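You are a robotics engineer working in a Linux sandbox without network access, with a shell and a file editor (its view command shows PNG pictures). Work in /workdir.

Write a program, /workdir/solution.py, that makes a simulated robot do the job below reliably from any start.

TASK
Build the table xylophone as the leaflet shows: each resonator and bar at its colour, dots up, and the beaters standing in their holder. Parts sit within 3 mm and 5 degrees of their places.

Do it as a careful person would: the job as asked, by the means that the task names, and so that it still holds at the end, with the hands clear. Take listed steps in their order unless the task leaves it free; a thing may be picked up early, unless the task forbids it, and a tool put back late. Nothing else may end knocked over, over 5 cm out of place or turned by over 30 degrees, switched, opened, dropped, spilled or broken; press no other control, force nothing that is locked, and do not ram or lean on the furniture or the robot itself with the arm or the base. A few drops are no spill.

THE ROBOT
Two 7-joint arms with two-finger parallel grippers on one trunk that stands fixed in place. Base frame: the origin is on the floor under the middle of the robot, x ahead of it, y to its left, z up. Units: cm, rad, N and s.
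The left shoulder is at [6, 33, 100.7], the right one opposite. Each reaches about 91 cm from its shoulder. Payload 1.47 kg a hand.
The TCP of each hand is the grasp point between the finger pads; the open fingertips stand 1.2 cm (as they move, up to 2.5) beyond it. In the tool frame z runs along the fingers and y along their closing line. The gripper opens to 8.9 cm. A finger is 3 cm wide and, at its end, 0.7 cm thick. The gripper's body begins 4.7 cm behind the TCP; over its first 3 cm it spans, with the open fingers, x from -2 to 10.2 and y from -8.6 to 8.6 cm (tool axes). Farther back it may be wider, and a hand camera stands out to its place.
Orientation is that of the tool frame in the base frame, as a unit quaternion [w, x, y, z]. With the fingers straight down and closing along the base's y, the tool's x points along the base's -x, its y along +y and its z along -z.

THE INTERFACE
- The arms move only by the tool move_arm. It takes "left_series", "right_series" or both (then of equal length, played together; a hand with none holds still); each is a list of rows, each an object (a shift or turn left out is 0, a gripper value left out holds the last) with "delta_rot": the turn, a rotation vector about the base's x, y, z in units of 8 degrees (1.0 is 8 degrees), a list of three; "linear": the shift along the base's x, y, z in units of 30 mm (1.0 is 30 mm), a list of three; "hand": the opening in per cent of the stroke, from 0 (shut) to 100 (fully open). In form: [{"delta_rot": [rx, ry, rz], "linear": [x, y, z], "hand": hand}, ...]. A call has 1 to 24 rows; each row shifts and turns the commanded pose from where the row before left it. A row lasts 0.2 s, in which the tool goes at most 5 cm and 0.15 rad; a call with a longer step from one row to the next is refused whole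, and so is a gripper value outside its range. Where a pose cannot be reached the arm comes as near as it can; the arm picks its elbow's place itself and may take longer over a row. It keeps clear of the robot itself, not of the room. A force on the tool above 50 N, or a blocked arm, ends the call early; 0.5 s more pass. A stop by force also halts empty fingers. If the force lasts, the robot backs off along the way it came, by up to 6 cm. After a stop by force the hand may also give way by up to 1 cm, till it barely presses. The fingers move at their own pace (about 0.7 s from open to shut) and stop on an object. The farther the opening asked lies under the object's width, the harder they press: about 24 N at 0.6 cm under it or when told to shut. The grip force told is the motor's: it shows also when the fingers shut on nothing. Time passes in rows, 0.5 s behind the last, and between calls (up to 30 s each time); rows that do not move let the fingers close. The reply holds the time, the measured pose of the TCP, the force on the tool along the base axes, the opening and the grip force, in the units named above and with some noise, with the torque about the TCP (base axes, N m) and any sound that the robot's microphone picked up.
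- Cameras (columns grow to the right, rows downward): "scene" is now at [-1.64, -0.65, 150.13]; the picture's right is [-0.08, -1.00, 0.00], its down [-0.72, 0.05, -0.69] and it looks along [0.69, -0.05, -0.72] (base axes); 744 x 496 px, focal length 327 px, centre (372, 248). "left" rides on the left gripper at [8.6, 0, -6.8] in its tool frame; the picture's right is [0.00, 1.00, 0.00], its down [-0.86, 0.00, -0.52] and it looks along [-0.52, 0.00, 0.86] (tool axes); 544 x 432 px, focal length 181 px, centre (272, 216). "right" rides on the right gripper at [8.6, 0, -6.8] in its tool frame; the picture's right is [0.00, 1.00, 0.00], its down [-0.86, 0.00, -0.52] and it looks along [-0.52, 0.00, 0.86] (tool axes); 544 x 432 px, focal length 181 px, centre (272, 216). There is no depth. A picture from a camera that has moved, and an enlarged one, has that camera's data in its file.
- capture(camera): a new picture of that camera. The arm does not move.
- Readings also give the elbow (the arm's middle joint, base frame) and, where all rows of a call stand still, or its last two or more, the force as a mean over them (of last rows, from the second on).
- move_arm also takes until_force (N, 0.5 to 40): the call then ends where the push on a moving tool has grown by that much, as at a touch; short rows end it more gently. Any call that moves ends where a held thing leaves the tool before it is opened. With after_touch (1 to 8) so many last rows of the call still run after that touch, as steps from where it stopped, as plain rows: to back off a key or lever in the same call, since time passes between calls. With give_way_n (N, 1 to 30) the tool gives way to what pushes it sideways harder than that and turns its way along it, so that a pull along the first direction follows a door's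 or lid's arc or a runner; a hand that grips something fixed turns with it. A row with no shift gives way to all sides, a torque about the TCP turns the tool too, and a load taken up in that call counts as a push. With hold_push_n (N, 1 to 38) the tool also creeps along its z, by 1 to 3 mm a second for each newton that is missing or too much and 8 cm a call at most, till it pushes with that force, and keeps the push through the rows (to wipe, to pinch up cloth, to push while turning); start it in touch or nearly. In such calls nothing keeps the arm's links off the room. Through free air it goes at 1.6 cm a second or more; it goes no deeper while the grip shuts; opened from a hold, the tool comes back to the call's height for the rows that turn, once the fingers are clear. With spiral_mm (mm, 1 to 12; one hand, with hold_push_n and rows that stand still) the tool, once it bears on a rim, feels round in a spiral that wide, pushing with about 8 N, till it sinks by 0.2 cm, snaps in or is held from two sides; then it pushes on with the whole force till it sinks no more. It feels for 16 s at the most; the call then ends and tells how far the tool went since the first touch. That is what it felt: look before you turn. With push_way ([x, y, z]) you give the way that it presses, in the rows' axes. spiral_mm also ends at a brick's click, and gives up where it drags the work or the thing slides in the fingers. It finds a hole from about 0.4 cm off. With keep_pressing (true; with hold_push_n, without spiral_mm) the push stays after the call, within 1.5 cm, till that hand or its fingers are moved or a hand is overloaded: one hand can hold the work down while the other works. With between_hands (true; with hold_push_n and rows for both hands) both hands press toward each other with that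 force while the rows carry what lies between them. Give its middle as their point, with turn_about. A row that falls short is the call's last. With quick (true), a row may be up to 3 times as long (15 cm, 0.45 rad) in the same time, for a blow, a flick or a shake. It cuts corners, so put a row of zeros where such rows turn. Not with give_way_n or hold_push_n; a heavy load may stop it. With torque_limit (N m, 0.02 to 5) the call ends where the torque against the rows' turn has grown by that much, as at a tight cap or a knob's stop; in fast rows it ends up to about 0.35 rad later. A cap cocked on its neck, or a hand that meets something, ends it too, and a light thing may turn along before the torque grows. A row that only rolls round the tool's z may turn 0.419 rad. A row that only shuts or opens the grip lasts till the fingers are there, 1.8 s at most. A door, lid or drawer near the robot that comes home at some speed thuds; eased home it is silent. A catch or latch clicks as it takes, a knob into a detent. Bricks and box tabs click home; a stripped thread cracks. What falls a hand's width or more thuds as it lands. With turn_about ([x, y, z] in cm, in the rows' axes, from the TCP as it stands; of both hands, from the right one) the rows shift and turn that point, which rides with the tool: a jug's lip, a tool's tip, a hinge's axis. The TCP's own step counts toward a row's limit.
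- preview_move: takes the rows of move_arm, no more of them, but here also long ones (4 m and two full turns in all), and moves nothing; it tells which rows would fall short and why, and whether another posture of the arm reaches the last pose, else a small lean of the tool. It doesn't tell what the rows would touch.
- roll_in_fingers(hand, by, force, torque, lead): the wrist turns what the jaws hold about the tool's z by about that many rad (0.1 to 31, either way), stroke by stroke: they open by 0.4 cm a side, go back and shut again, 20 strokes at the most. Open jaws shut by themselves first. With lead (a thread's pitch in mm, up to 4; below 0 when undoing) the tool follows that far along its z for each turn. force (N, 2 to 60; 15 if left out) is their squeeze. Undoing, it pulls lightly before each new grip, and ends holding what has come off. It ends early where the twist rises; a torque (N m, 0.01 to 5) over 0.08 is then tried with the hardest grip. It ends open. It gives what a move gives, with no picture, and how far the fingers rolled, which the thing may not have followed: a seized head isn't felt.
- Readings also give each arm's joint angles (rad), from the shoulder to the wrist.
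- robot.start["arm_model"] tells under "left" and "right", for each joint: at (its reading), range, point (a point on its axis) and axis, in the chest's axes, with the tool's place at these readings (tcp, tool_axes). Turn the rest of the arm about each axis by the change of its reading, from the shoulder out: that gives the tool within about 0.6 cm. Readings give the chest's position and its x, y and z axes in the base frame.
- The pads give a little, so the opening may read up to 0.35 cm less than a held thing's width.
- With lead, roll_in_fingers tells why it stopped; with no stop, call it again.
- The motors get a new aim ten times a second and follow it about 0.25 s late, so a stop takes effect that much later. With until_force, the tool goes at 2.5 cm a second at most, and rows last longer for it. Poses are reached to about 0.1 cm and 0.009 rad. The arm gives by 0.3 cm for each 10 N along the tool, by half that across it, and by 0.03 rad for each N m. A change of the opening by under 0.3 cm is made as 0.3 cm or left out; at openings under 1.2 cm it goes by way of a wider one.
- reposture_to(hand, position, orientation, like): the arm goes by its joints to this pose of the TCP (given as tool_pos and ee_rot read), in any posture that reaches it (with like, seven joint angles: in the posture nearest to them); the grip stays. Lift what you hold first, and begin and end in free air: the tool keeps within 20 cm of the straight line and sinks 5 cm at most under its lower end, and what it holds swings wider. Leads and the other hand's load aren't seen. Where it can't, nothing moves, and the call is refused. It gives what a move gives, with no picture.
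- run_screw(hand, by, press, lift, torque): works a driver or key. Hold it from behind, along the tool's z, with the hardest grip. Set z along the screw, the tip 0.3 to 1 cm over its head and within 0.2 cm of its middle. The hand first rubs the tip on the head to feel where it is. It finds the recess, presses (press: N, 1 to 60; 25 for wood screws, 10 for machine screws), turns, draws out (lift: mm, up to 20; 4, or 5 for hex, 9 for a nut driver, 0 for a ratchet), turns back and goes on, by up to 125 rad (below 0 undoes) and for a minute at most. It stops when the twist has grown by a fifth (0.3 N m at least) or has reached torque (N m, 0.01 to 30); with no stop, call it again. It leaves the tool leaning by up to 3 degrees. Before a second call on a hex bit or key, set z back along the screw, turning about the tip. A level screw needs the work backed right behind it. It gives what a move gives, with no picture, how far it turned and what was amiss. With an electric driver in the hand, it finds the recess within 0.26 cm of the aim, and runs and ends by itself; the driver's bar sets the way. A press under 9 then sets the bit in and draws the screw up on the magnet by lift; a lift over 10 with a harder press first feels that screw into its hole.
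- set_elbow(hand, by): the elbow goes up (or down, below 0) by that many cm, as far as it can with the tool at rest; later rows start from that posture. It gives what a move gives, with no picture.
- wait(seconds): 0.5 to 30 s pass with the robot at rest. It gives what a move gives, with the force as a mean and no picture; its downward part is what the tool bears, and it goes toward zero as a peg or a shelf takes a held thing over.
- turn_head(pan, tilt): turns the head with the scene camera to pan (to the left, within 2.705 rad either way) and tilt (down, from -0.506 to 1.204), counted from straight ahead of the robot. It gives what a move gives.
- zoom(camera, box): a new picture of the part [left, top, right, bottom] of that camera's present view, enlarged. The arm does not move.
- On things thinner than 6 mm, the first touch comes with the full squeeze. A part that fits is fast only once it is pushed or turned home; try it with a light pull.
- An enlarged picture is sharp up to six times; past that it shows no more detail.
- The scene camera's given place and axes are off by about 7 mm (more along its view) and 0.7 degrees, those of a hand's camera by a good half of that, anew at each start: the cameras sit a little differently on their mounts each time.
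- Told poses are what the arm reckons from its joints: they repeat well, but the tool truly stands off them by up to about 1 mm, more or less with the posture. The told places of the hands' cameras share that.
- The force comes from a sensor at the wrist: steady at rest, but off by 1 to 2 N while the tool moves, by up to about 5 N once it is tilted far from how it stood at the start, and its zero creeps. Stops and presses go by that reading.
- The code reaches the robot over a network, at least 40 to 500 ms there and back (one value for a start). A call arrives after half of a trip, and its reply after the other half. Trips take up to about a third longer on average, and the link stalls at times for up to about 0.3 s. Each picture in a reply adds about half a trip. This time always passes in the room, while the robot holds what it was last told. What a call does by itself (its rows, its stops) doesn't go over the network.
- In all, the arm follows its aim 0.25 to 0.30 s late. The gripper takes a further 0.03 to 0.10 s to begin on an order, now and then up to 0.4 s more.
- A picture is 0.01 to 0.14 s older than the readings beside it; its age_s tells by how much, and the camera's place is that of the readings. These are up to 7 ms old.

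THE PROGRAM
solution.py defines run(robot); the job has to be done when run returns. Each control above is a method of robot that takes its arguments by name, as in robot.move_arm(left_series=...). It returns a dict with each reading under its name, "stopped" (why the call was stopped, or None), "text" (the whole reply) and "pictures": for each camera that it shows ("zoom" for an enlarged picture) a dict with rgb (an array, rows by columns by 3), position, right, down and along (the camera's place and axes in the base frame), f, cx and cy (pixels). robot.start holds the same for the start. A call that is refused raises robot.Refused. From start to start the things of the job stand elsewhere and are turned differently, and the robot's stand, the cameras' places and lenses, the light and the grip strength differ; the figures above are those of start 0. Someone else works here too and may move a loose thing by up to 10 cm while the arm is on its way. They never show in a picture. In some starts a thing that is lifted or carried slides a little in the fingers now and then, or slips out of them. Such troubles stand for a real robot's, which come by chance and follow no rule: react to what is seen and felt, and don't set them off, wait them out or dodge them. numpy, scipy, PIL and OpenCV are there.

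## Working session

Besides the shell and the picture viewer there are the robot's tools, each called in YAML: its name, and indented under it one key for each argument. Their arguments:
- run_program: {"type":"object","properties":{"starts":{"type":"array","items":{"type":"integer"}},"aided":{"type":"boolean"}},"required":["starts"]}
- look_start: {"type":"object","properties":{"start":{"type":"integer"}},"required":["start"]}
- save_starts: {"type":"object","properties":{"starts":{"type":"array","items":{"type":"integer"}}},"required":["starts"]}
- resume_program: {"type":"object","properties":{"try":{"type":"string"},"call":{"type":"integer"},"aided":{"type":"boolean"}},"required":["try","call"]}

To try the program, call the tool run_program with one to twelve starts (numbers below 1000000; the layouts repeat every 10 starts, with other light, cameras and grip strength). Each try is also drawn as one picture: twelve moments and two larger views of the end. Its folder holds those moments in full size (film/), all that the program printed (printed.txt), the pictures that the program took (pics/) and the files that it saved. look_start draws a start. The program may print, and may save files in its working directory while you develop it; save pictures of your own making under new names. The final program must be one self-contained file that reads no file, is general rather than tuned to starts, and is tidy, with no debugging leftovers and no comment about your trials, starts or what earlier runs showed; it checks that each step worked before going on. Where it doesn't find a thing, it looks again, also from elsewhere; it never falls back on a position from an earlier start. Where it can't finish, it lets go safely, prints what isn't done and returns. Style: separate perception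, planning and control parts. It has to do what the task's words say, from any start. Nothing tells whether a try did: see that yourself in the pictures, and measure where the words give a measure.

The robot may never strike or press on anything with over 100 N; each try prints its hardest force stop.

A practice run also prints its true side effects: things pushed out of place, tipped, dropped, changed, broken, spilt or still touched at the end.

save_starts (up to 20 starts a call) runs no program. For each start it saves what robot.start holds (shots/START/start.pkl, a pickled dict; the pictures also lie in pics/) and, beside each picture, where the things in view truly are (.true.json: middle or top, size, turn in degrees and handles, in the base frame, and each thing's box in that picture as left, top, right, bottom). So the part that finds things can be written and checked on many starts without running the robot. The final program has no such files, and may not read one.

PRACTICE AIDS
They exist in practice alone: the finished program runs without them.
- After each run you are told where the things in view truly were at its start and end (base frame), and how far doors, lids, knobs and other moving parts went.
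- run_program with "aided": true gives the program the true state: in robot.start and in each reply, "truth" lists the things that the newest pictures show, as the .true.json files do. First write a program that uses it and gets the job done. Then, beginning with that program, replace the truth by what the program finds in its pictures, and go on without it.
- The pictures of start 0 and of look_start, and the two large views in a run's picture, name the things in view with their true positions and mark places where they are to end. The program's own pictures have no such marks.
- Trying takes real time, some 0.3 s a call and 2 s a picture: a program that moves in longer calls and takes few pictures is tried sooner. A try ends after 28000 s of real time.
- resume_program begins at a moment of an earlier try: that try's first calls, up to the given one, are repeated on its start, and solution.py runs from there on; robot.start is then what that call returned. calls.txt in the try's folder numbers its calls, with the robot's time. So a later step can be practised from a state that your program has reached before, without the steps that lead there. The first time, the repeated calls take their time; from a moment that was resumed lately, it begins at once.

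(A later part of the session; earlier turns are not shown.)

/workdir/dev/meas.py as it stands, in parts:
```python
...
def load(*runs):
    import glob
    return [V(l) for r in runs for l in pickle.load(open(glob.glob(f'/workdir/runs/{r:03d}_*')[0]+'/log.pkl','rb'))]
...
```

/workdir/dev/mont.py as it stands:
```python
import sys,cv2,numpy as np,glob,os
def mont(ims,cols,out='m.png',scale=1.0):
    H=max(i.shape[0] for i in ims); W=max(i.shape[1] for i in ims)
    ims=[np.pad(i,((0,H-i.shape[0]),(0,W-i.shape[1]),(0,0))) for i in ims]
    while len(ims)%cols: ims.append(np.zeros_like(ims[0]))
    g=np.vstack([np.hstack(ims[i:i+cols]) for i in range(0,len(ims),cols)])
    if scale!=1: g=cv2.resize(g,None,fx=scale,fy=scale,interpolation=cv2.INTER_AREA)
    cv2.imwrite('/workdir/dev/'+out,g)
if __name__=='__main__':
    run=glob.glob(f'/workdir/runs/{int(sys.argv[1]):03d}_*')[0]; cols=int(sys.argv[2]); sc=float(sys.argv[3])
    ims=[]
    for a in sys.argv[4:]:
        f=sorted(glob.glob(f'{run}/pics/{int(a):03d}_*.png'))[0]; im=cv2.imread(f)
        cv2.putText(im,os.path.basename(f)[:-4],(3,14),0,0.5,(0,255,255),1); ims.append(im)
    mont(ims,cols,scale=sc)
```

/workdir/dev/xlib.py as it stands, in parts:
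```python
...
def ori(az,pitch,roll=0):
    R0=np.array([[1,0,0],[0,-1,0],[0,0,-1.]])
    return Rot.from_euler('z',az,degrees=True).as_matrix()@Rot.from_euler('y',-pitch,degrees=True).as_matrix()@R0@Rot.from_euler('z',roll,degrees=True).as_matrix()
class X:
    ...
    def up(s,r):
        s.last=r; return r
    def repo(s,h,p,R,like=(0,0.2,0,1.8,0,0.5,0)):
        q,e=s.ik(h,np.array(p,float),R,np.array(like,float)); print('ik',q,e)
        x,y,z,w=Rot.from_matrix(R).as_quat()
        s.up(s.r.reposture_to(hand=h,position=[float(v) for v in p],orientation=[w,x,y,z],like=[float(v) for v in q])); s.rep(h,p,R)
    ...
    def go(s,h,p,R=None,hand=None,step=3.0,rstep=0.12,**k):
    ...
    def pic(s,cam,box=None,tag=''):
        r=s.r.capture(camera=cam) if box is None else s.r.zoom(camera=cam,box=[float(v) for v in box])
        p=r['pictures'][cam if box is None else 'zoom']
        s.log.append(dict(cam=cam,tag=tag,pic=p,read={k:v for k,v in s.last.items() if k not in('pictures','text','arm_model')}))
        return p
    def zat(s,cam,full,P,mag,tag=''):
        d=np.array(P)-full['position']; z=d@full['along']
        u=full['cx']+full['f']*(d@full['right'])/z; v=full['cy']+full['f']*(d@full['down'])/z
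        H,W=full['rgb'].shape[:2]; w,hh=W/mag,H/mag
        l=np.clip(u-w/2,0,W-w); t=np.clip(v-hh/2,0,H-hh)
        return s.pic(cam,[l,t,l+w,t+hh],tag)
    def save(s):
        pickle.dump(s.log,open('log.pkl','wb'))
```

View /workdir/dev/m.png

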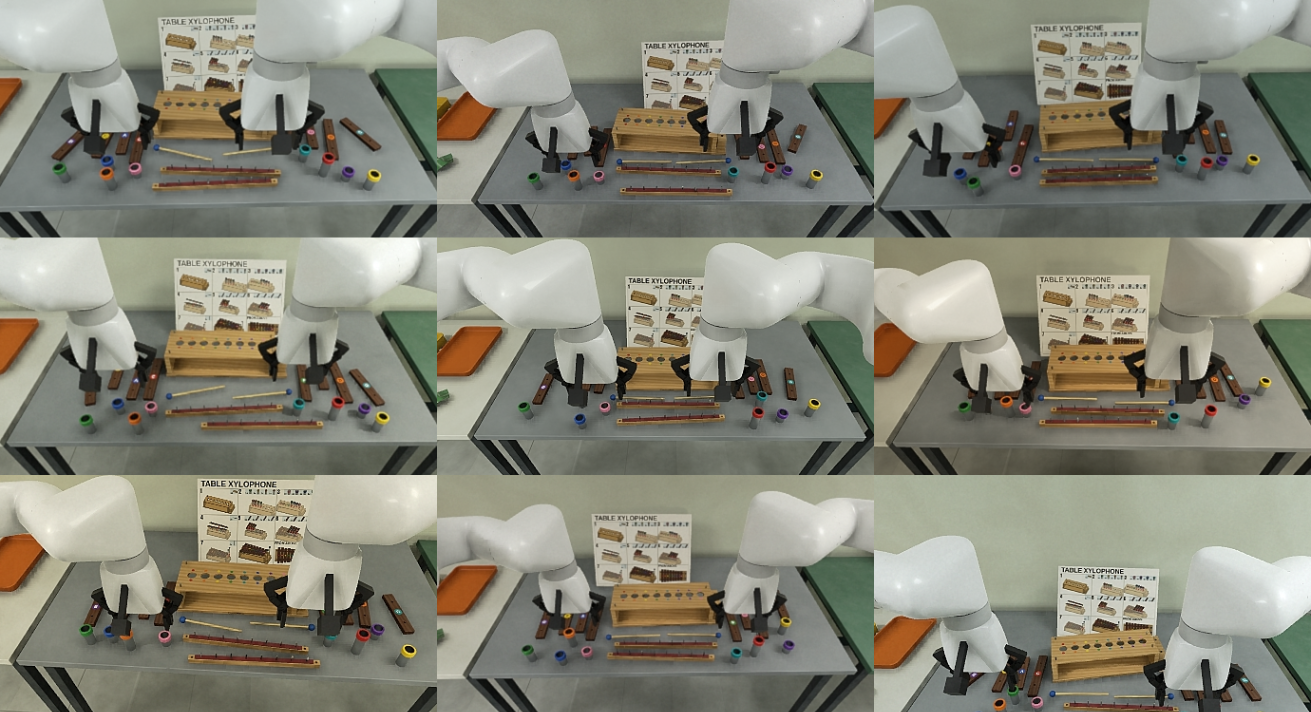

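```bash
cd /workdir/dev; cat > e7.py <<'E'
def run(robot):
    x=X(robot)
    x.repo('left',[38,56,108],ori(0,45),like=(0,0.2,0,2.3,0,0.2,0))
    x.repo('right',[38,-56,108],ori(0,45),like=(0,0.2,0,2.3,0,0.2,0))
    x.up(robot.turn_head(pan=0,tilt=0.8))
    f=x.pic('scene',tag='full')
    for y in (38,0,-38): x.zat('scene',f,[68,y,77],3.0*327/f['f'],tag='zoom')
    for h,s in(('left',1),('right',-1)):
        x.go(h,[58,36*s,96],ori(0,50)); x.pic(h,tag='side')
        x.go(h,[72,16*s,98],ori(-35*s,40)); x.pic(h,tag='cal')
        x.go(h,[72,2*s,97],ori(5*s,58,40*s)); x.pic(h,tag='cal')
        x.go(h,[74,4*s,95],ori(-20*s,45,-45*s)); x.pic(h,tag='cal')
        x.go(h,[60,2*s,88],ori(0,58)); x.pic(h,tag='mid')
        x.go(h,[58,36*s,100],ori(0,50))
        x.go(h,[38,56*s,108],ori(0,45))
    x.save()
E
cat xlib.py e7.py > ../solution.py; head -30 ../runs/008_start0/calls.txt | cut -c1-200; ls ../runs/008_start0
```

```text
1 3.4 s reposture_to
2 7.2 s reposture_to
3 8.5 s move_arm
4 8.7 s capture
5 10.5 s move_arm
6 11.6 s move_arm
7 11.8 s capture
8 12.1 s zoom
9 14.1 s move_arm
10 17.8 s move_arm
11 19.5 s move_arm
12 20.4 s move_arm
13 21.4 s move_arm
14 22.4 s move_arm
15 22.5 s capture
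16 22.8 s zoom
17 27.3 s move_arm
18 28.4 s move_arm
19 29.9 s move_arm
20 30.1 s capture
21 32.5 s move_arm
22 34.3 s reposture_to
23 35.6 s move_arm
24 35.9 s capture
25 36.9 s move_arm
26 37.8 s move_arm
27 39.1 s move_arm
28 40.5 s move_arm
29 40.6 s capture
30 42.5 s move_arm
calls.txt
film
film.png
log.pkl
out.txt
pics
printed.txt
solution.py
```

run_program:
  starts: [10,11,12,13,14,15,16,17,18,19]

```text
start 10: the program ran to its end; ended at 51 s after 31 calls; force stops 0; side effects: none; picture: runs/010_start10/film.png
truly, at the start (base frame, cm): xylophone frame middle [81.9, 0.4, 79.4], turned -91.0 degrees; pin rail middle [53.0, -5.2, 76.0], turned -92.0 degrees; pin rail middle [60.4, 3.5, 76.0], turned -87.0 degrees; red resonator middle [58.8, -32.7, 78.1], turned 87.0 degrees; red dot bar middle [77.4, 26.3, 74.7], turned -92.0 degrees; orange resonator middle [55.8, 32.3, 77.6], turned 85.0 degrees; orange dot bar middle [73.3, -38.4, 74.7], turned -93.0 degrees; yellow resonator middle [56.7, -43.7, 77.2], turned 75.0 degrees; yellow dot bar middle [73.2, 39.3, 74.7], turned -90.0 degrees; green resonator middle [69.9, 52.3, 77.1], turned 105.0 degrees; green dot bar middle [73.6, -25.8, 74.7], turned -95.0 degrees; teal resonator middle [60.0, -24.1, 76.7], turned 120.0 degrees; teal dot bar middle [76.2, -46.1, 74.7], turned -104.0 degrees; blue resonator middle [60.6, 40.2, 76.4], turned 91.0 degrees; blue dot bar middle [72.4, 34.0, 74.7], turned -94.0 degrees; purple resonator middle [53.6, -32.7, 76.2], turned 93.0 degrees
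truly, at the end (base frame, cm): xylophone frame middle [81.9, 0.4, 79.4], turned -91.0 degrees; pin rail middle [53.0, -5.2, 76.0], turned -92.0 degrees; pin rail middle [60.4, 3.5, 76.0], turned -87.0 degrees; red resonator middle [58.8, -32.7, 78.1], turned 87.0 degrees; red dot bar middle [77.4, 26.3, 74.7], turned -92.0 degrees; orange resonator middle [55.8, 32.3, 77.6], turned 85.0 degrees; orange dot bar middle [73.3, -38.4, 74.7], turned -93.0 degrees; yellow resonator middle [56.7, -43.7, 77.2], turned 75.0 degrees; yellow dot bar middle [73.2, 39.3, 74.7], turned -90.0 degrees; green resonator middle [69.9, 52.3, 77.1], turned 105.0 degrees; green dot bar middle [73.6, -25.8, 74.7], turned -95.0 degrees; teal resonator middle [60.0, -24.1, 76.7], turned 120.0 degrees; teal dot bar middle [76.2, -46.1, 74.7], turned -104.0 degrees; blue resonator middle [60.6, 40.2, 76.4], turned 91.0 degrees; blue dot bar middle [72.4, 34.0, 74.7], turned -94.0 degrees; purple resonator middle [53.6, -32.7, 76.2], turned 93.0 degrees

start 11: the program ran to its end; ended at 49 s after 31 calls; force stops 0; side effects: none; picture: runs/010_start11/film.png
truly, at the start (base frame, cm): xylophone frame middle [82.3, 0.8, 79.4], turned -92.0 degrees; pin rail middle [54.9, 1.2, 76.0], turned -88.0 degrees; pin rail middle [59.8, -0.3, 76.0], turned -93.0 degrees; red resonator middle [59.1, -32.1, 78.1], turned 69.0 degrees; red dot bar middle [74.0, 26.7, 74.7], turned -91.0 degrees; orange resonator middle [55.2, 31.7, 77.6], turned 94.0 degrees; orange dot bar middle [74.2, -38.2, 74.7], turned -98.0 degrees; yellow resonator middle [53.8, -44.4, 77.2], turned 98.0 degrees; yellow dot bar middle [75.9, 38.4, 74.7], turned -96.0 degrees; green resonator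 middle [58.2, 46.2, 77.1], turned 126.0 degrees; green dot bar middle [79.3, -25.8, 74.7], turned -94.0 degrees; teal resonator middle [65.1, -26.8, 76.7], turned 73.0 degrees; teal dot bar middle [76.4, -49.0, 74.7], turned -63.0 degrees; blue resonator middle [62.1, 33.8, 76.4], turned 55.0 degrees; blue dot bar middle [76.1, 32.0, 74.7], turned -90.0 degrees; purple resonator middle [57.0, -38.5, 76.2], turned 109.0 degrees
truly, at the end (base frame, cm): xylophone frame middle [82.3, 0.8, 79.4], turned -92.0 degrees; pin rail middle [54.9, 1.2, 76.0], turned -88.0 degrees; pin rail middle [59.8, -0.3, 76.0], turned -93.0 degrees; red resonator middle [59.1, -32.1, 78.1], turned 69.0 degrees; red dot bar middle [74.0, 26.7, 74.7], turned -91.0 degrees; orange resonator middle [55.2, 31.7, 77.6], turned 94.0 degrees; orange dot bar middle [74.2, -38.2, 74.7], turned -98.0 degrees; yellow resonator middle [53.8, -44.4, 77.2], turned 98.0 degrees; yellow dot bar middle [75.9, 38.4, 74.7], turned -96.0 degrees; green resonator middle [58.2, 46.2, 77.1], turned 126.0 degrees; green dot bar middle [79.3, -25.8, 74.7], turned -94.0 degrees; teal resonator middle [65.1, -26.8, 76.7], turned 73.0 degrees; teal dot bar middle [76.4, -49.0, 74.7], turned -63.0 degrees; blue resonator middle [62.1, 33.8, 76.4], turned 55.0 degrees; blue dot bar middle [76.1, 32.0, 74.7], turned -90.0 degrees; purple resonator middle [57.0, -38.5, 76.2], turned 109.0 degrees

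start 12: the program ran to its end; ended at 49 s after 31 calls; force stops 0; side effects: none; picture: runs/010_start12/film.png
truly, at the start (base frame, cm): xylophone frame middle [77.9, 1.2, 79.4], turned -93.0 degrees; pin rail middle [51.8, -0.8, 76.0], turned -90.0 degrees; pin rail middle [60.6, 1.9, 76.0], turned -92.0 degrees; red resonator middle [57.0, -31.4, 78.1], turned 95.0 degrees; red dot bar middle [73.2, 27.0, 74.7], turned -91.0 degrees; orange resonator middle [54.1, 32.4, 77.6], turned 88.0 degrees; orange dot bar middle [74.2, -39.1, 74.7], turned -92.0 degrees; yellow resonator middle [55.2, -46.1, 77.2], turned 82.0 degrees; yellow dot bar middle [76.0, 38.5, 74.7], turned -86.0 degrees; green resonator middle [54.3, 46.0, 77.1], turned 54.0 degrees; green dot bar middle [75.8, -26.2, 74.7], turned -89.0 degrees; teal resonator middle [57.4, -19.9, 76.7], turned 94.0 degrees; teal dot bar middle [78.0, -49.0, 74.7], turned -121.0 degrees; blue resonator middle [60.9, 37.5, 76.4], turned 93.0 degrees; blue dot bar middle [76.7, 32.6, 74.7], turned -87.0 degrees; purple resonator middle [59.0, -38.6, 76.2], turned 76.0 degrees
truly, at the end (base frame, cm): xylophone frame middle [77.9, 1.2, 79.4], turned -93.0 degrees; pin rail middle [51.8, -0.8, 76.0], turned -90.0 degrees; pin rail middle [60.6, 1.9, 76.0], turned -92.0 degrees; red resonator middle [57.0, -31.4, 78.1], turned 95.0 degrees; red dot bar middle [73.2, 27.0, 74.7], turned -91.0 degrees; orange resonator middle [54.1, 32.4, 77.6], turned 88.0 degrees; orange dot bar middle [74.2, -39.1, 74.7], turned -92.0 degrees; yellow resonator middle [55.2, -46.1, 77.2], turned 82.0 degrees; yellow dot bar middle [76.0, 38.5, 74.7], turned -86.0 degrees; green resonator middle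 [54.3, 46.0, 77.1], turned 54.0 degrees; green dot bar middle [75.8, -26.2, 74.7], turned -89.0 degrees; teal resonator middle [57.4, -19.9, 76.7], turned 94.0 degrees; teal dot bar middle [78.0, -49.0, 74.7], turned -121.0 degrees; blue resonator middle [60.9, 37.5, 76.4], turned 93.0 degrees; blue dot bar middle [76.7, 32.6, 74.7], turned -87.0 degrees; purple resonator middle [59.0, -38.6, 76.2], turned 76.0 degrees

start 13: the program ran to its end; ended at 51 s after 31 calls; force stops 0; side effects: none; picture: runs/010_start13/film.png
truly, at the start (base frame, cm): xylophone frame middle [78.9, -0.8, 79.4], turned -85.0 degrees; pin rail middle [56.2, 0.0, 76.0], turned -89.0 degrees; pin rail middle [60.4, 0.0, 76.0], turned -88.0 degrees; red resonator middle [57.8, -32.7, 78.1], turned 76.0 degrees; red dot bar middle [73.1, 26.6, 74.7], turned -94.0 degrees; orange resonator middle [67.0, 33.4, 77.6], turned 94.0 degrees; orange dot bar middle [77.6, -38.9, 74.7], turned -91.0 degrees; yellow resonator middle [60.1, -48.2, 77.2], turned 114.0 degrees; yellow dot bar middle [72.7, 38.3, 74.7], turned -90.0 degrees; green resonator middle [53.2, 36.8, 77.1], turned 102.0 degrees; green dot bar middle [75.0, -26.4, 74.7], turned -86.0 degrees; teal resonator middle [61.3, -26.3, 76.7], turned 101.0 degrees; teal dot bar middle [75.9, -45.0, 74.7], turned -96.0 degrees; blue resonator middle [57.7, 42.7, 76.4], turned 73.0 degrees; blue dot bar middle [83.5, 33.0, 74.7], turned -89.0 degrees; purple resonator middle [61.8, -39.7, 76.2], turned 61.0 degrees
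truly, at the end (base frame, cm): xylophone frame middle [78.9, -0.8, 79.4], turned -85.0 degrees; pin rail middle [56.2, 0.0, 76.0], turned -89.0 degrees; pin rail middle [60.4, 0.0, 76.0], turned -88.0 degrees; red resonator middle [57.8, -32.7, 78.1], turned 76.0 degrees; red dot bar middle [73.1, 26.6, 74.7], turned -94.0 degrees; orange resonator middle [67.0, 33.4, 77.6], turned 94.0 degrees; orange dot bar middle [77.6, -38.9, 74.7], turned -91.0 degrees; yellow resonator middle [60.1, -48.2, 77.2], turned 114.0 degrees; yellow dot bar middle [72.7, 38.3, 74.7], turned -90.0 degrees; green resonator middle [53.2, 36.8, 77.1], turned 102.0 degrees; green dot bar middle [75.0, -26.4, 74.7], turned -86.0 degrees; teal resonator middle [61.3, -26.3, 76.7], turned 101.0 degrees; teal dot bar middle [75.9, -45.0, 74.7], turned -96.0 degrees; blue resonator middle [57.7, 42.7, 76.4], turned 73.0 degrees; blue dot bar middle [83.5, 33.0, 74.7], turned -89.0 degrees; purple resonator middle [61.8, -39.7, 76.2], turned 61.0 degrees

start 14: the program ran to its end; ended at 53 s after 31 calls; force stops 0; side effects: none; picture: runs/010_start14/film.png
truly, at the start (base frame, cm): xylophone frame middle [83.5, 0.2, 79.4], turned -91.0 degrees; pin rail middle [54.2, -10.5, 76.0], turned -89.0 degrees; pin rail middle [60.0, 0.9, 76.0], turned -86.0 degrees; red resonator middle [57.8, -32.8, 78.1], turned 89.0 degrees; red dot bar middle [75.0, 25.9, 74.7], turned -92.0 degrees; orange resonator middle [52.7, 26.6, 77.6], turned 96.0 degrees; orange dot bar middle [73.2, -39.0, 74.7], turned -87.0 degrees; yellow resonator middle [53.4, -45.1, 77.2], turned 85.0 degrees; yellow dot bar middle [79.2, 39.1, 74.7], turned -90.0 degrees; green resonator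 middle [53.0, 41.0, 77.1], turned 95.0 degrees; green dot bar middle [73.2, -26.5, 74.7], turned -93.0 degrees; teal resonator middle [59.6, -22.0, 76.7], turned 102.0 degrees; teal dot bar middle [70.7, -47.4, 74.7], turned -75.0 degrees; blue resonator middle [60.4, 33.9, 76.4], turned 74.0 degrees; blue dot bar middle [73.1, 31.4, 74.7], turned -92.0 degrees; purple resonator middle [58.7, -42.3, 76.2], turned 83.0 degrees
truly, at the end (base frame, cm): xylophone frame middle [83.5, 0.2, 79.4], turned -91.0 degrees; pin rail middle [54.2, -10.5, 76.0], turned -89.0 degrees; pin rail middle [60.0, 0.9, 76.0], turned -86.0 degrees; red resonator middle [57.8, -32.8, 78.1], turned 89.0 degrees; red dot bar middle [75.0, 25.9, 74.7], turned -92.0 degrees; orange resonator middle [52.7, 26.6, 77.6], turned 96.0 degrees; orange dot bar middle [73.2, -39.0, 74.7], turned -87.0 degrees; yellow resonator middle [53.4, -45.1, 77.2], turned 85.0 degrees; yellow dot bar middle [79.2, 39.1, 74.7], turned -90.0 degrees; green resonator middle [53.0, 41.0, 77.1], turned 95.0 degrees; green dot bar middle [73.2, -26.5, 74.7], turned -93.0 degrees; teal resonator middle [59.6, -22.0, 76.7], turned 102.0 degrees; teal dot bar middle [70.7, -47.4, 74.7], turned -75.0 degrees; blue resonator middle [60.4, 33.9, 76.4], turned 74.0 degrees; blue dot bar middle [73.1, 31.4, 74.7], turned -92.0 degrees; purple resonator middle [58.7, -42.3, 76.2], turned 83.0 degrees

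start 15: the program ran to its end; ended at 46 s after 31 calls; force stops 0; side effects: none; picture: runs/010_start15/film.png
truly, at the start (base frame, cm): xylophone frame middle [77.4, -0.8, 79.4], turned -90.0 degrees; pin rail middle [55.1, -0.6, 76.0], turned -87.0 degrees; pin rail middle [61.6, 0.5, 76.0], turned -90.0 degrees; red resonator middle [53.2, -28.5, 78.1], turned 100.0 degrees; red dot bar middle [78.0, 26.2, 74.7], turned -94.0 degrees; orange resonator middle [62.2, 31.5, 77.6], turned 84.0 degrees; orange dot bar middle [77.4, -37.2, 74.7], turned -91.0 degrees; yellow resonator middle [58.5, -48.9, 77.2], turned 89.0 degrees; yellow dot bar middle [82.0, 38.3, 74.7], turned -97.0 degrees; green resonator middle [57.1, 49.1, 77.1], turned 63.0 degrees; green dot bar middle [74.4, -25.9, 74.7], turned -88.0 degrees; teal resonator middle [63.0, -32.6, 76.7], turned 114.0 degrees; teal dot bar middle [73.4, -47.0, 74.7], turned -102.0 degrees; blue resonator middle [53.0, 29.5, 76.4], turned 85.0 degrees; blue dot bar middle [77.4, 32.0, 74.7], turned -90.0 degrees; purple resonator middle [56.0, -38.2, 76.2], turned 90.0 degrees
truly, at the end (base frame, cm): xylophone frame middle [77.4, -0.8, 79.4], turned -90.0 degrees; pin rail middle [55.1, -0.6, 76.0], turned -87.0 degrees; pin rail middle [61.6, 0.5, 76.0], turned -90.0 degrees; red resonator middle [53.2, -28.5, 78.1], turned 100.0 degrees; red dot bar middle [78.0, 26.2, 74.7], turned -94.0 degrees; orange resonator middle [62.2, 31.5, 77.6], turned 84.0 degrees; orange dot bar middle [77.4, -37.2, 74.7], turned -91.0 degrees; yellow resonator middle [58.5, -48.9, 77.2], turned 89.0 degrees; yellow dot bar middle [82.0, 38.3, 74.7], turned -97.0 degrees; green resonator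 middle [57.1, 49.1, 77.1], turned 63.0 degrees; green dot bar middle [74.4, -25.9, 74.7], turned -88.0 degrees; teal resonator middle [63.0, -32.6, 76.7], turned 114.0 degrees; teal dot bar middle [73.4, -47.0, 74.7], turned -102.0 degrees; blue resonator middle [53.0, 29.5, 76.4], turned 85.0 degrees; blue dot bar middle [77.4, 32.0, 74.7], turned -90.0 degrees; purple resonator middle [56.0, -38.2, 76.2], turned 90.0 degrees

start 16: the program ran to its end; ended at 46 s after 31 calls; force stops 0; side effects: none; picture: runs/010_start16/film.png
truly, at the start (base frame, cm): xylophone frame middle [78.8, -0.6, 79.4], turned -88.0 degrees; pin rail middle [56.4, 2.7, 76.0], turned -89.0 degrees; pin rail middle [61.3, -0.2, 76.0], turned -91.0 degrees; red resonator middle [56.9, -31.1, 78.1], turned 91.0 degrees; red dot bar middle [75.8, 27.0, 74.7], turned -88.0 degrees; orange resonator middle [60.2, 31.4, 77.6], turned 93.0 degrees; orange dot bar middle [76.6, -38.7, 74.7], turned -90.0 degrees; yellow resonator middle [71.1, -53.0, 77.2], turned 75.0 degrees; yellow dot bar middle [75.8, 38.1, 74.7], turned -82.0 degrees; green resonator middle [58.8, 44.5, 77.1], turned 100.0 degrees; green dot bar middle [78.0, -26.4, 74.7], turned -93.0 degrees; teal resonator middle [56.2, -20.4, 76.7], turned 108.0 degrees; teal dot bar middle [77.8, -44.7, 74.7], turned -84.0 degrees; blue resonator middle [61.3, 39.1, 76.4], turned 85.0 degrees; blue dot bar middle [75.0, 32.1, 74.7], turned -90.0 degrees; purple resonator middle [65.1, -45.1, 76.2], turned 78.0 degrees
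truly, at the end (base frame, cm): xylophone frame middle [78.8, -0.6, 79.4], turned -88.0 degrees; pin rail middle [56.4, 2.7, 76.0], turned -89.0 degrees; pin rail middle [61.3, -0.2, 76.0], turned -91.0 degrees; red resonator middle [56.9, -31.1, 78.1], turned 91.0 degrees; red dot bar middle [75.8, 27.0, 74.7], turned -88.0 degrees; orange resonator middle [60.2, 31.4, 77.6], turned 93.0 degrees; orange dot bar middle [76.6, -38.7, 74.7], turned -90.0 degrees; yellow resonator middle [71.1, -53.0, 77.2], turned 75.0 degrees; yellow dot bar middle [75.8, 38.1, 74.7], turned -82.0 degrees; green resonator middle [58.8, 44.5, 77.1], turned 100.0 degrees; green dot bar middle [78.0, -26.4, 74.7], turned -93.0 degrees; teal resonator middle [56.2, -20.4, 76.7], turned 108.0 degrees; teal dot bar middle [77.8, -44.7, 74.7], turned -84.0 degrees; blue resonator middle [61.3, 39.1, 76.4], turned 85.0 degrees; blue dot bar middle [75.0, 32.1, 74.7], turned -90.0 degrees; purple resonator middle [65.1, -45.1, 76.2], turned 78.0 degrees

start 17: the program ran to its end; ended at 47 s after 31 calls; force stops 0; side effects: none; picture: runs/010_start17/film.png
truly, at the start (base frame, cm): xylophone frame middle [78.7, 1.0, 79.4], turned -90.0 degrees; pin rail middle [52.2, -3.0, 76.0], turned -89.0 degrees; pin rail middle [58.3, -0.3, 76.0], turned -94.0 degrees; red resonator middle [58.2, -32.8, 78.1], turned 84.0 degrees; red dot bar middle [74.6, 26.3, 74.7], turned -92.0 degrees; orange resonator middle [55.6, 33.0, 77.6], turned 81.0 degrees; orange dot bar middle [77.3, -38.5, 74.7], turned -96.0 degrees; yellow resonator middle [54.7, -44.7, 77.2], turned 96.0 degrees; yellow dot bar middle [71.6, 38.4, 74.7], turned -99.0 degrees; green resonator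 middle [57.0, 45.4, 77.1], turned 65.0 degrees; green dot bar middle [73.2, -25.8, 74.7], turned -87.0 degrees; teal resonator middle [60.6, -25.0, 76.7], turned 83.0 degrees; teal dot bar middle [74.3, -49.0, 74.7], turned -82.0 degrees; blue resonator middle [58.1, 39.0, 76.4], turned 115.0 degrees; blue dot bar middle [75.0, 32.1, 74.7], turned -90.0 degrees; purple resonator middle [64.1, -39.4, 76.2], turned 87.0 degrees
truly, at the end (base frame, cm): xylophone frame middle [78.7, 1.0, 79.4], turned -90.0 degrees; pin rail middle [52.2, -3.0, 76.0], turned -89.0 degrees; pin rail middle [58.3, -0.3, 76.0], turned -94.0 degrees; red resonator middle [58.2, -32.8, 78.1], turned 84.0 degrees; red dot bar middle [74.6, 26.3, 74.7], turned -92.0 degrees; orange resonator middle [55.6, 33.0, 77.6], turned 81.0 degrees; orange dot bar middle [77.3, -38.5, 74.7], turned -96.0 degrees; yellow resonator middle [54.7, -44.7, 77.2], turned 96.0 degrees; yellow dot bar middle [71.6, 38.4, 74.7], turned -99.0 degrees; green resonator middle [57.0, 45.4, 77.1], turned 65.0 degrees; green dot bar middle [73.2, -25.8, 74.7], turned -87.0 degrees; teal resonator middle [60.6, -25.0, 76.7], turned 83.0 degrees; teal dot bar middle [74.3, -49.0, 74.7], turned -82.0 degrees; blue resonator middle [58.1, 39.0, 76.4], turned 115.0 degrees; blue dot bar middle [75.0, 32.1, 74.7], turned -90.0 degrees; purple resonator middle [64.1, -39.4, 76.2], turned 87.0 degrees

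start 18: the program ran to its end; ended at 59 s after 31 calls; force stops 0; side effects: none; picture: runs/010_start18/film.png
truly, at the start (base frame, cm): xylophone frame middle [78.0, -1.1, 79.4], turned -89.0 degrees; pin rail middle [54.9, 1.4, 76.0], turned -92.0 degrees; pin rail middle [60.0, -0.5, 76.0], turned -91.0 degrees; red resonator middle [56.2, -31.4, 78.1], turned 79.0 degrees; red dot bar middle [73.1, 27.0, 74.7], turned -92.0 degrees; orange resonator middle [61.4, 33.0, 77.6], turned 81.0 degrees; orange dot bar middle [72.9, -37.9, 74.7], turned -96.0 degrees; yellow resonator middle [66.5, -44.3, 77.2], turned 70.0 degrees; yellow dot bar middle [75.1, 38.3, 74.7], turned -89.0 degrees; green resonator middle [55.0, 45.6, 77.1], turned 92.0 degrees; green dot bar middle [70.7, -26.6, 74.7], turned -88.0 degrees; teal resonator middle [53.4, -23.9, 76.7], turned 82.0 degrees; teal dot bar middle [82.1, -48.4, 74.7], turned -92.0 degrees; blue resonator middle [53.4, 34.7, 76.4], turned 102.0 degrees; blue dot bar middle [75.0, 32.1, 74.7], turned -90.0 degrees; purple resonator middle [57.5, -43.2, 76.2], turned 113.0 degrees
truly, at the end (base frame, cm): xylophone frame middle [78.0, -1.1, 79.4], turned -89.0 degrees; pin rail middle [54.9, 1.4, 76.0], turned -92.0 degrees; pin rail middle [60.0, -0.5, 76.0], turned -91.0 degrees; red resonator middle [56.2, -31.4, 78.1], turned 79.0 degrees; red dot bar middle [73.1, 27.0, 74.7], turned -92.0 degrees; orange resonator middle [61.4, 33.0, 77.6], turned 81.0 degrees; orange dot bar middle [72.9, -37.9, 74.7], turned -96.0 degrees; yellow resonator middle [66.5, -44.3, 77.2], turned 70.0 degrees; yellow dot bar middle [75.1, 38.3, 74.7], turned -89.0 degrees; green resonator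 middle [55.0, 45.6, 77.1], turned 92.0 degrees; green dot bar middle [70.7, -26.6, 74.7], turned -88.0 degrees; teal resonator middle [53.4, -23.9, 76.7], turned 82.0 degrees; teal dot bar middle [82.1, -48.4, 74.7], turned -92.0 degrees; blue resonator middle [53.4, 34.7, 76.4], turned 102.0 degrees; blue dot bar middle [75.0, 32.1, 74.7], turned -90.0 degrees; purple resonator middle [57.5, -43.2, 76.2], turned 113.0 degrees

start 19: the program ran to its end; ended at 46 s after 31 calls; force stops 0; side effects: none; picture: runs/010_start19/film.png
truly, at the start (base frame, cm): xylophone frame middle [82.7, 0.5, 79.4], turned -80.0 degrees; pin rail middle [53.9, 0.5, 76.0], turned -83.0 degrees; pin rail middle [60.4, -3.9, 76.0], turned -91.0 degrees; red resonator middle [56.9, -31.4, 78.1], turned 105.0 degrees; red dot bar middle [75.0, 25.9, 74.7], turned -90.0 degrees; orange resonator middle [56.5, 33.0, 77.6], turned 82.0 degrees; orange dot bar middle [74.2, -38.6, 74.7], turned -85.0 degrees; yellow resonator middle [54.2, -44.8, 77.2], turned 79.0 degrees; yellow dot bar middle [76.0, 38.2, 74.7], turned -93.0 degrees; green resonator middle [63.0, 31.0, 77.1], turned 91.0 degrees; green dot bar middle [73.7, -26.1, 74.7], turned -84.0 degrees; teal resonator middle [54.5, -22.7, 76.7], turned 70.0 degrees; teal dot bar middle [73.6, -48.2, 74.7], turned -82.0 degrees; blue resonator middle [53.3, 39.3, 76.4], turned 93.0 degrees; blue dot bar middle [75.9, 32.0, 74.7], turned -86.0 degrees; purple resonator middle [53.5, -37.8, 76.2], turned 115.0 degrees
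truly, at the end (base frame, cm): xylophone frame middle [82.7, 0.5, 79.4], turned -80.0 degrees; pin rail middle [53.9, 0.5, 76.0], turned -83.0 degrees; pin rail middle [60.4, -3.9, 76.0], turned -91.0 degrees; red resonator middle [56.9, -31.4, 78.1], turned 105.0 degrees; red dot bar middle [75.0, 25.9, 74.7], turned -90.0 degrees; orange resonator middle [56.5, 33.0, 77.6], turned 82.0 degrees; orange dot bar middle [74.2, -38.6, 74.7], turned -85.0 degrees; yellow resonator middle [54.2, -44.8, 77.2], turned 79.0 degrees; yellow dot bar middle [76.0, 38.2, 74.7], turned -93.0 degrees; green resonator middle [63.0, 31.0, 77.1], turned 91.0 degrees; green dot bar middle [73.7, -26.1, 74.7], turned -84.0 degrees; teal resonator middle [54.5, -22.7, 76.7], turned 70.0 degrees; teal dot bar middle [73.6, -48.2, 74.7], turned -82.0 degrees; blue resonator middle [53.3, 39.3, 76.4], turned 93.0 degrees; blue dot bar middle [75.9, 32.0, 74.7], turned -86.0 degrees; purple resonator middle [53.5, -37.8, 76.2], turned 115.0 degrees
```

```bash
cd /workdir/dev; cat > data.py <<'E'
import pickle,cv2,numpy as np
def L(s): return pickle.load(open(f'/workdir/runs/010_start{s}/log.pkl','rb'))
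E
python3 - <<'E'
from data import *
from mont import mont
l=L(13); mont([x['pic']['rgb'][:,:,::-1] for x in l[:4]],2,'m1.png',0.85)
mont([x['pic']['rgb'][:,:,::-1] for x in l[4:]],4,'m2.png',0.6)
E
cut -c1-200 ../runs/010_start13/out.txt
```

```text
ik [-0.133 -0.87  -0.598  2.615  0.045  0.653 -0.726] 0.00025364462261427895
left t 3.2 to [ 38  56 108] err [ 0.02  0.01 -0.03] [-0.256 -0.178  0.018] q [-0.133, -0.869, -0.6, 2.616, 0.051, 0.651, -0.73] F [-1.2, 0.5, 0.2] w 8.88 
ik [-0.133 -0.87  -0.598  2.615  0.045  0.653 -0.725] 0.0002536190486310674
right t 6.0 to [ 38 -56 108] err [-0.01  0.02  0.02] [-0.044 -0.178  0.106] q [-0.134, -0.871, -0.597, 2.616, 0.051, 0.651, -0.733] F [0.4, 0.0, -0.2] w 8.88 
left t 10.9 to [58. 36. 96.] err [-0.02  0.    0.03] [ 0.152  0.202 -0.055] q [0.859, -0.133, -0.867, 2.628, 0.227, -0.278, -0.304] F [-1.2, 0.8, 0.3] w 8.88 
left t 14.4 to [72. 16. 98.] err [-0.08  0.01  0.05] [-0.129  0.208  0.13 ] q [2.562, -0.515, -2.253, 1.836, -0.239, 0.328, -0.298] F [-1.6, 1.0, 0.4] w 8.88 
left t 16.6 to [72.  2. 97.] err [ 0.01 -0.02  0.03] [ 0.403 -0.225 -0.247] q [3.061, -0.658, -2.335, 1.639, -1.775, 0.829, 1.059] F [-1.7, 0.5, 0.2] w 8.88 
left t 20.5 to [74.  4. 95.] err [-0.02 -0.06  0.02] [-0.192  0.104  0.304] q [2.683, -0.986, -1.93, 1.578, -1.607, 0.675, 1.751] F [-1.6, 0.9, 0.4] w 8.88 
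left t 22.6 to [60.  2. 88.] err [0.01 0.01 0.02] [ 0.011 -0.154 -0.256] q [2.833, -0.646, -2.072, 2.103, -2.086, 0.976, 2.105] F [-1.7, 0.9, 0.5] w 8.88 
left t 26.6 to [ 58.  36. 100.] err [ 0.03 -0.1  -0.09] [0.055 0.458 0.152] q [2.833, 0.047, -3.079, 2.155, -2.339, -0.26, 2.199] F [-1.3, 0.5, 0.4] w 8.88 
left t 29.3 to [ 38.  56. 108.] err [-0.02  0.05  0.04] [-0.044 -0.178  0.106] q [1.445, 0.244, -2.653, 2.157, -2.157, -1.1, 1.508] F [-2.1, 0.5, 0.2] w 8.88 
right t 32.2 to [ 58. -36.  96.] err [ 0.11 -0.01 -0.03] [ 0.097  0.098 -0.208] q [0.892, -0.129, -0.904, 2.625, 0.218, -0.283, -0.288] F [0.6, 0.3, 0.1] w 8.88 
right t 35.7 to [ 72. -16.  98.] err [-0.13  0.03  0.21] [ 0.167  0.22  -0.233] q [2.56, -0.51, -2.251, 1.838, -0.232, 0.33, -0.298] F [0.1, -0.2, -0.5] w 8.88 
right t 37.8 to [72. -2. 97.] err [ 0.13 -0.14  0.05] [-0.176  0.033  0.445] q [3.058, -0.656, -2.337, 1.639, -1.772, 0.819, 1.054] F [0.9, 0.2, -0.1] w 8.88 
right t 41.7 to [74. -4. 95.] err [-0.19  0.13 -0.22] [-0.379  0.199 -0.096] q [2.688, -0.977, -1.941, 1.581, -1.602, 0.675, 1.747] F [0.2, -0.2, -0.2] w 8.88 
right t 43.8 to [60. -2. 88.] err [ 0.13 -0.09  0.01] [ 0.512 -0.154  0.022] q [2.829, -0.646, -2.073, 2.103, -2.091, 0.965, 2.115] F [0.1, 0.3, -0.5] w 8.88 
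right t 47.7 to [ 58. -36. 100.] err [-0.05 -0.02 -0.03] [ 0.104 -0.158  0.048] q [1.159, -0.569, -1.283, 2.414, -1.616, 0.286, 1.145] F [0.6, 0.2, -0.3] w 8.88 
right t 51.2 to [ 38. -56. 108.] err [ 0.04  0.12 -0.02] [-0.281  0.184  0.38 ] q [0.478, -1.412, -0.918, 2.541, -0.932, 0.998, -0.005] F [0.5, 0.1, 0.0] w 8.88 
```

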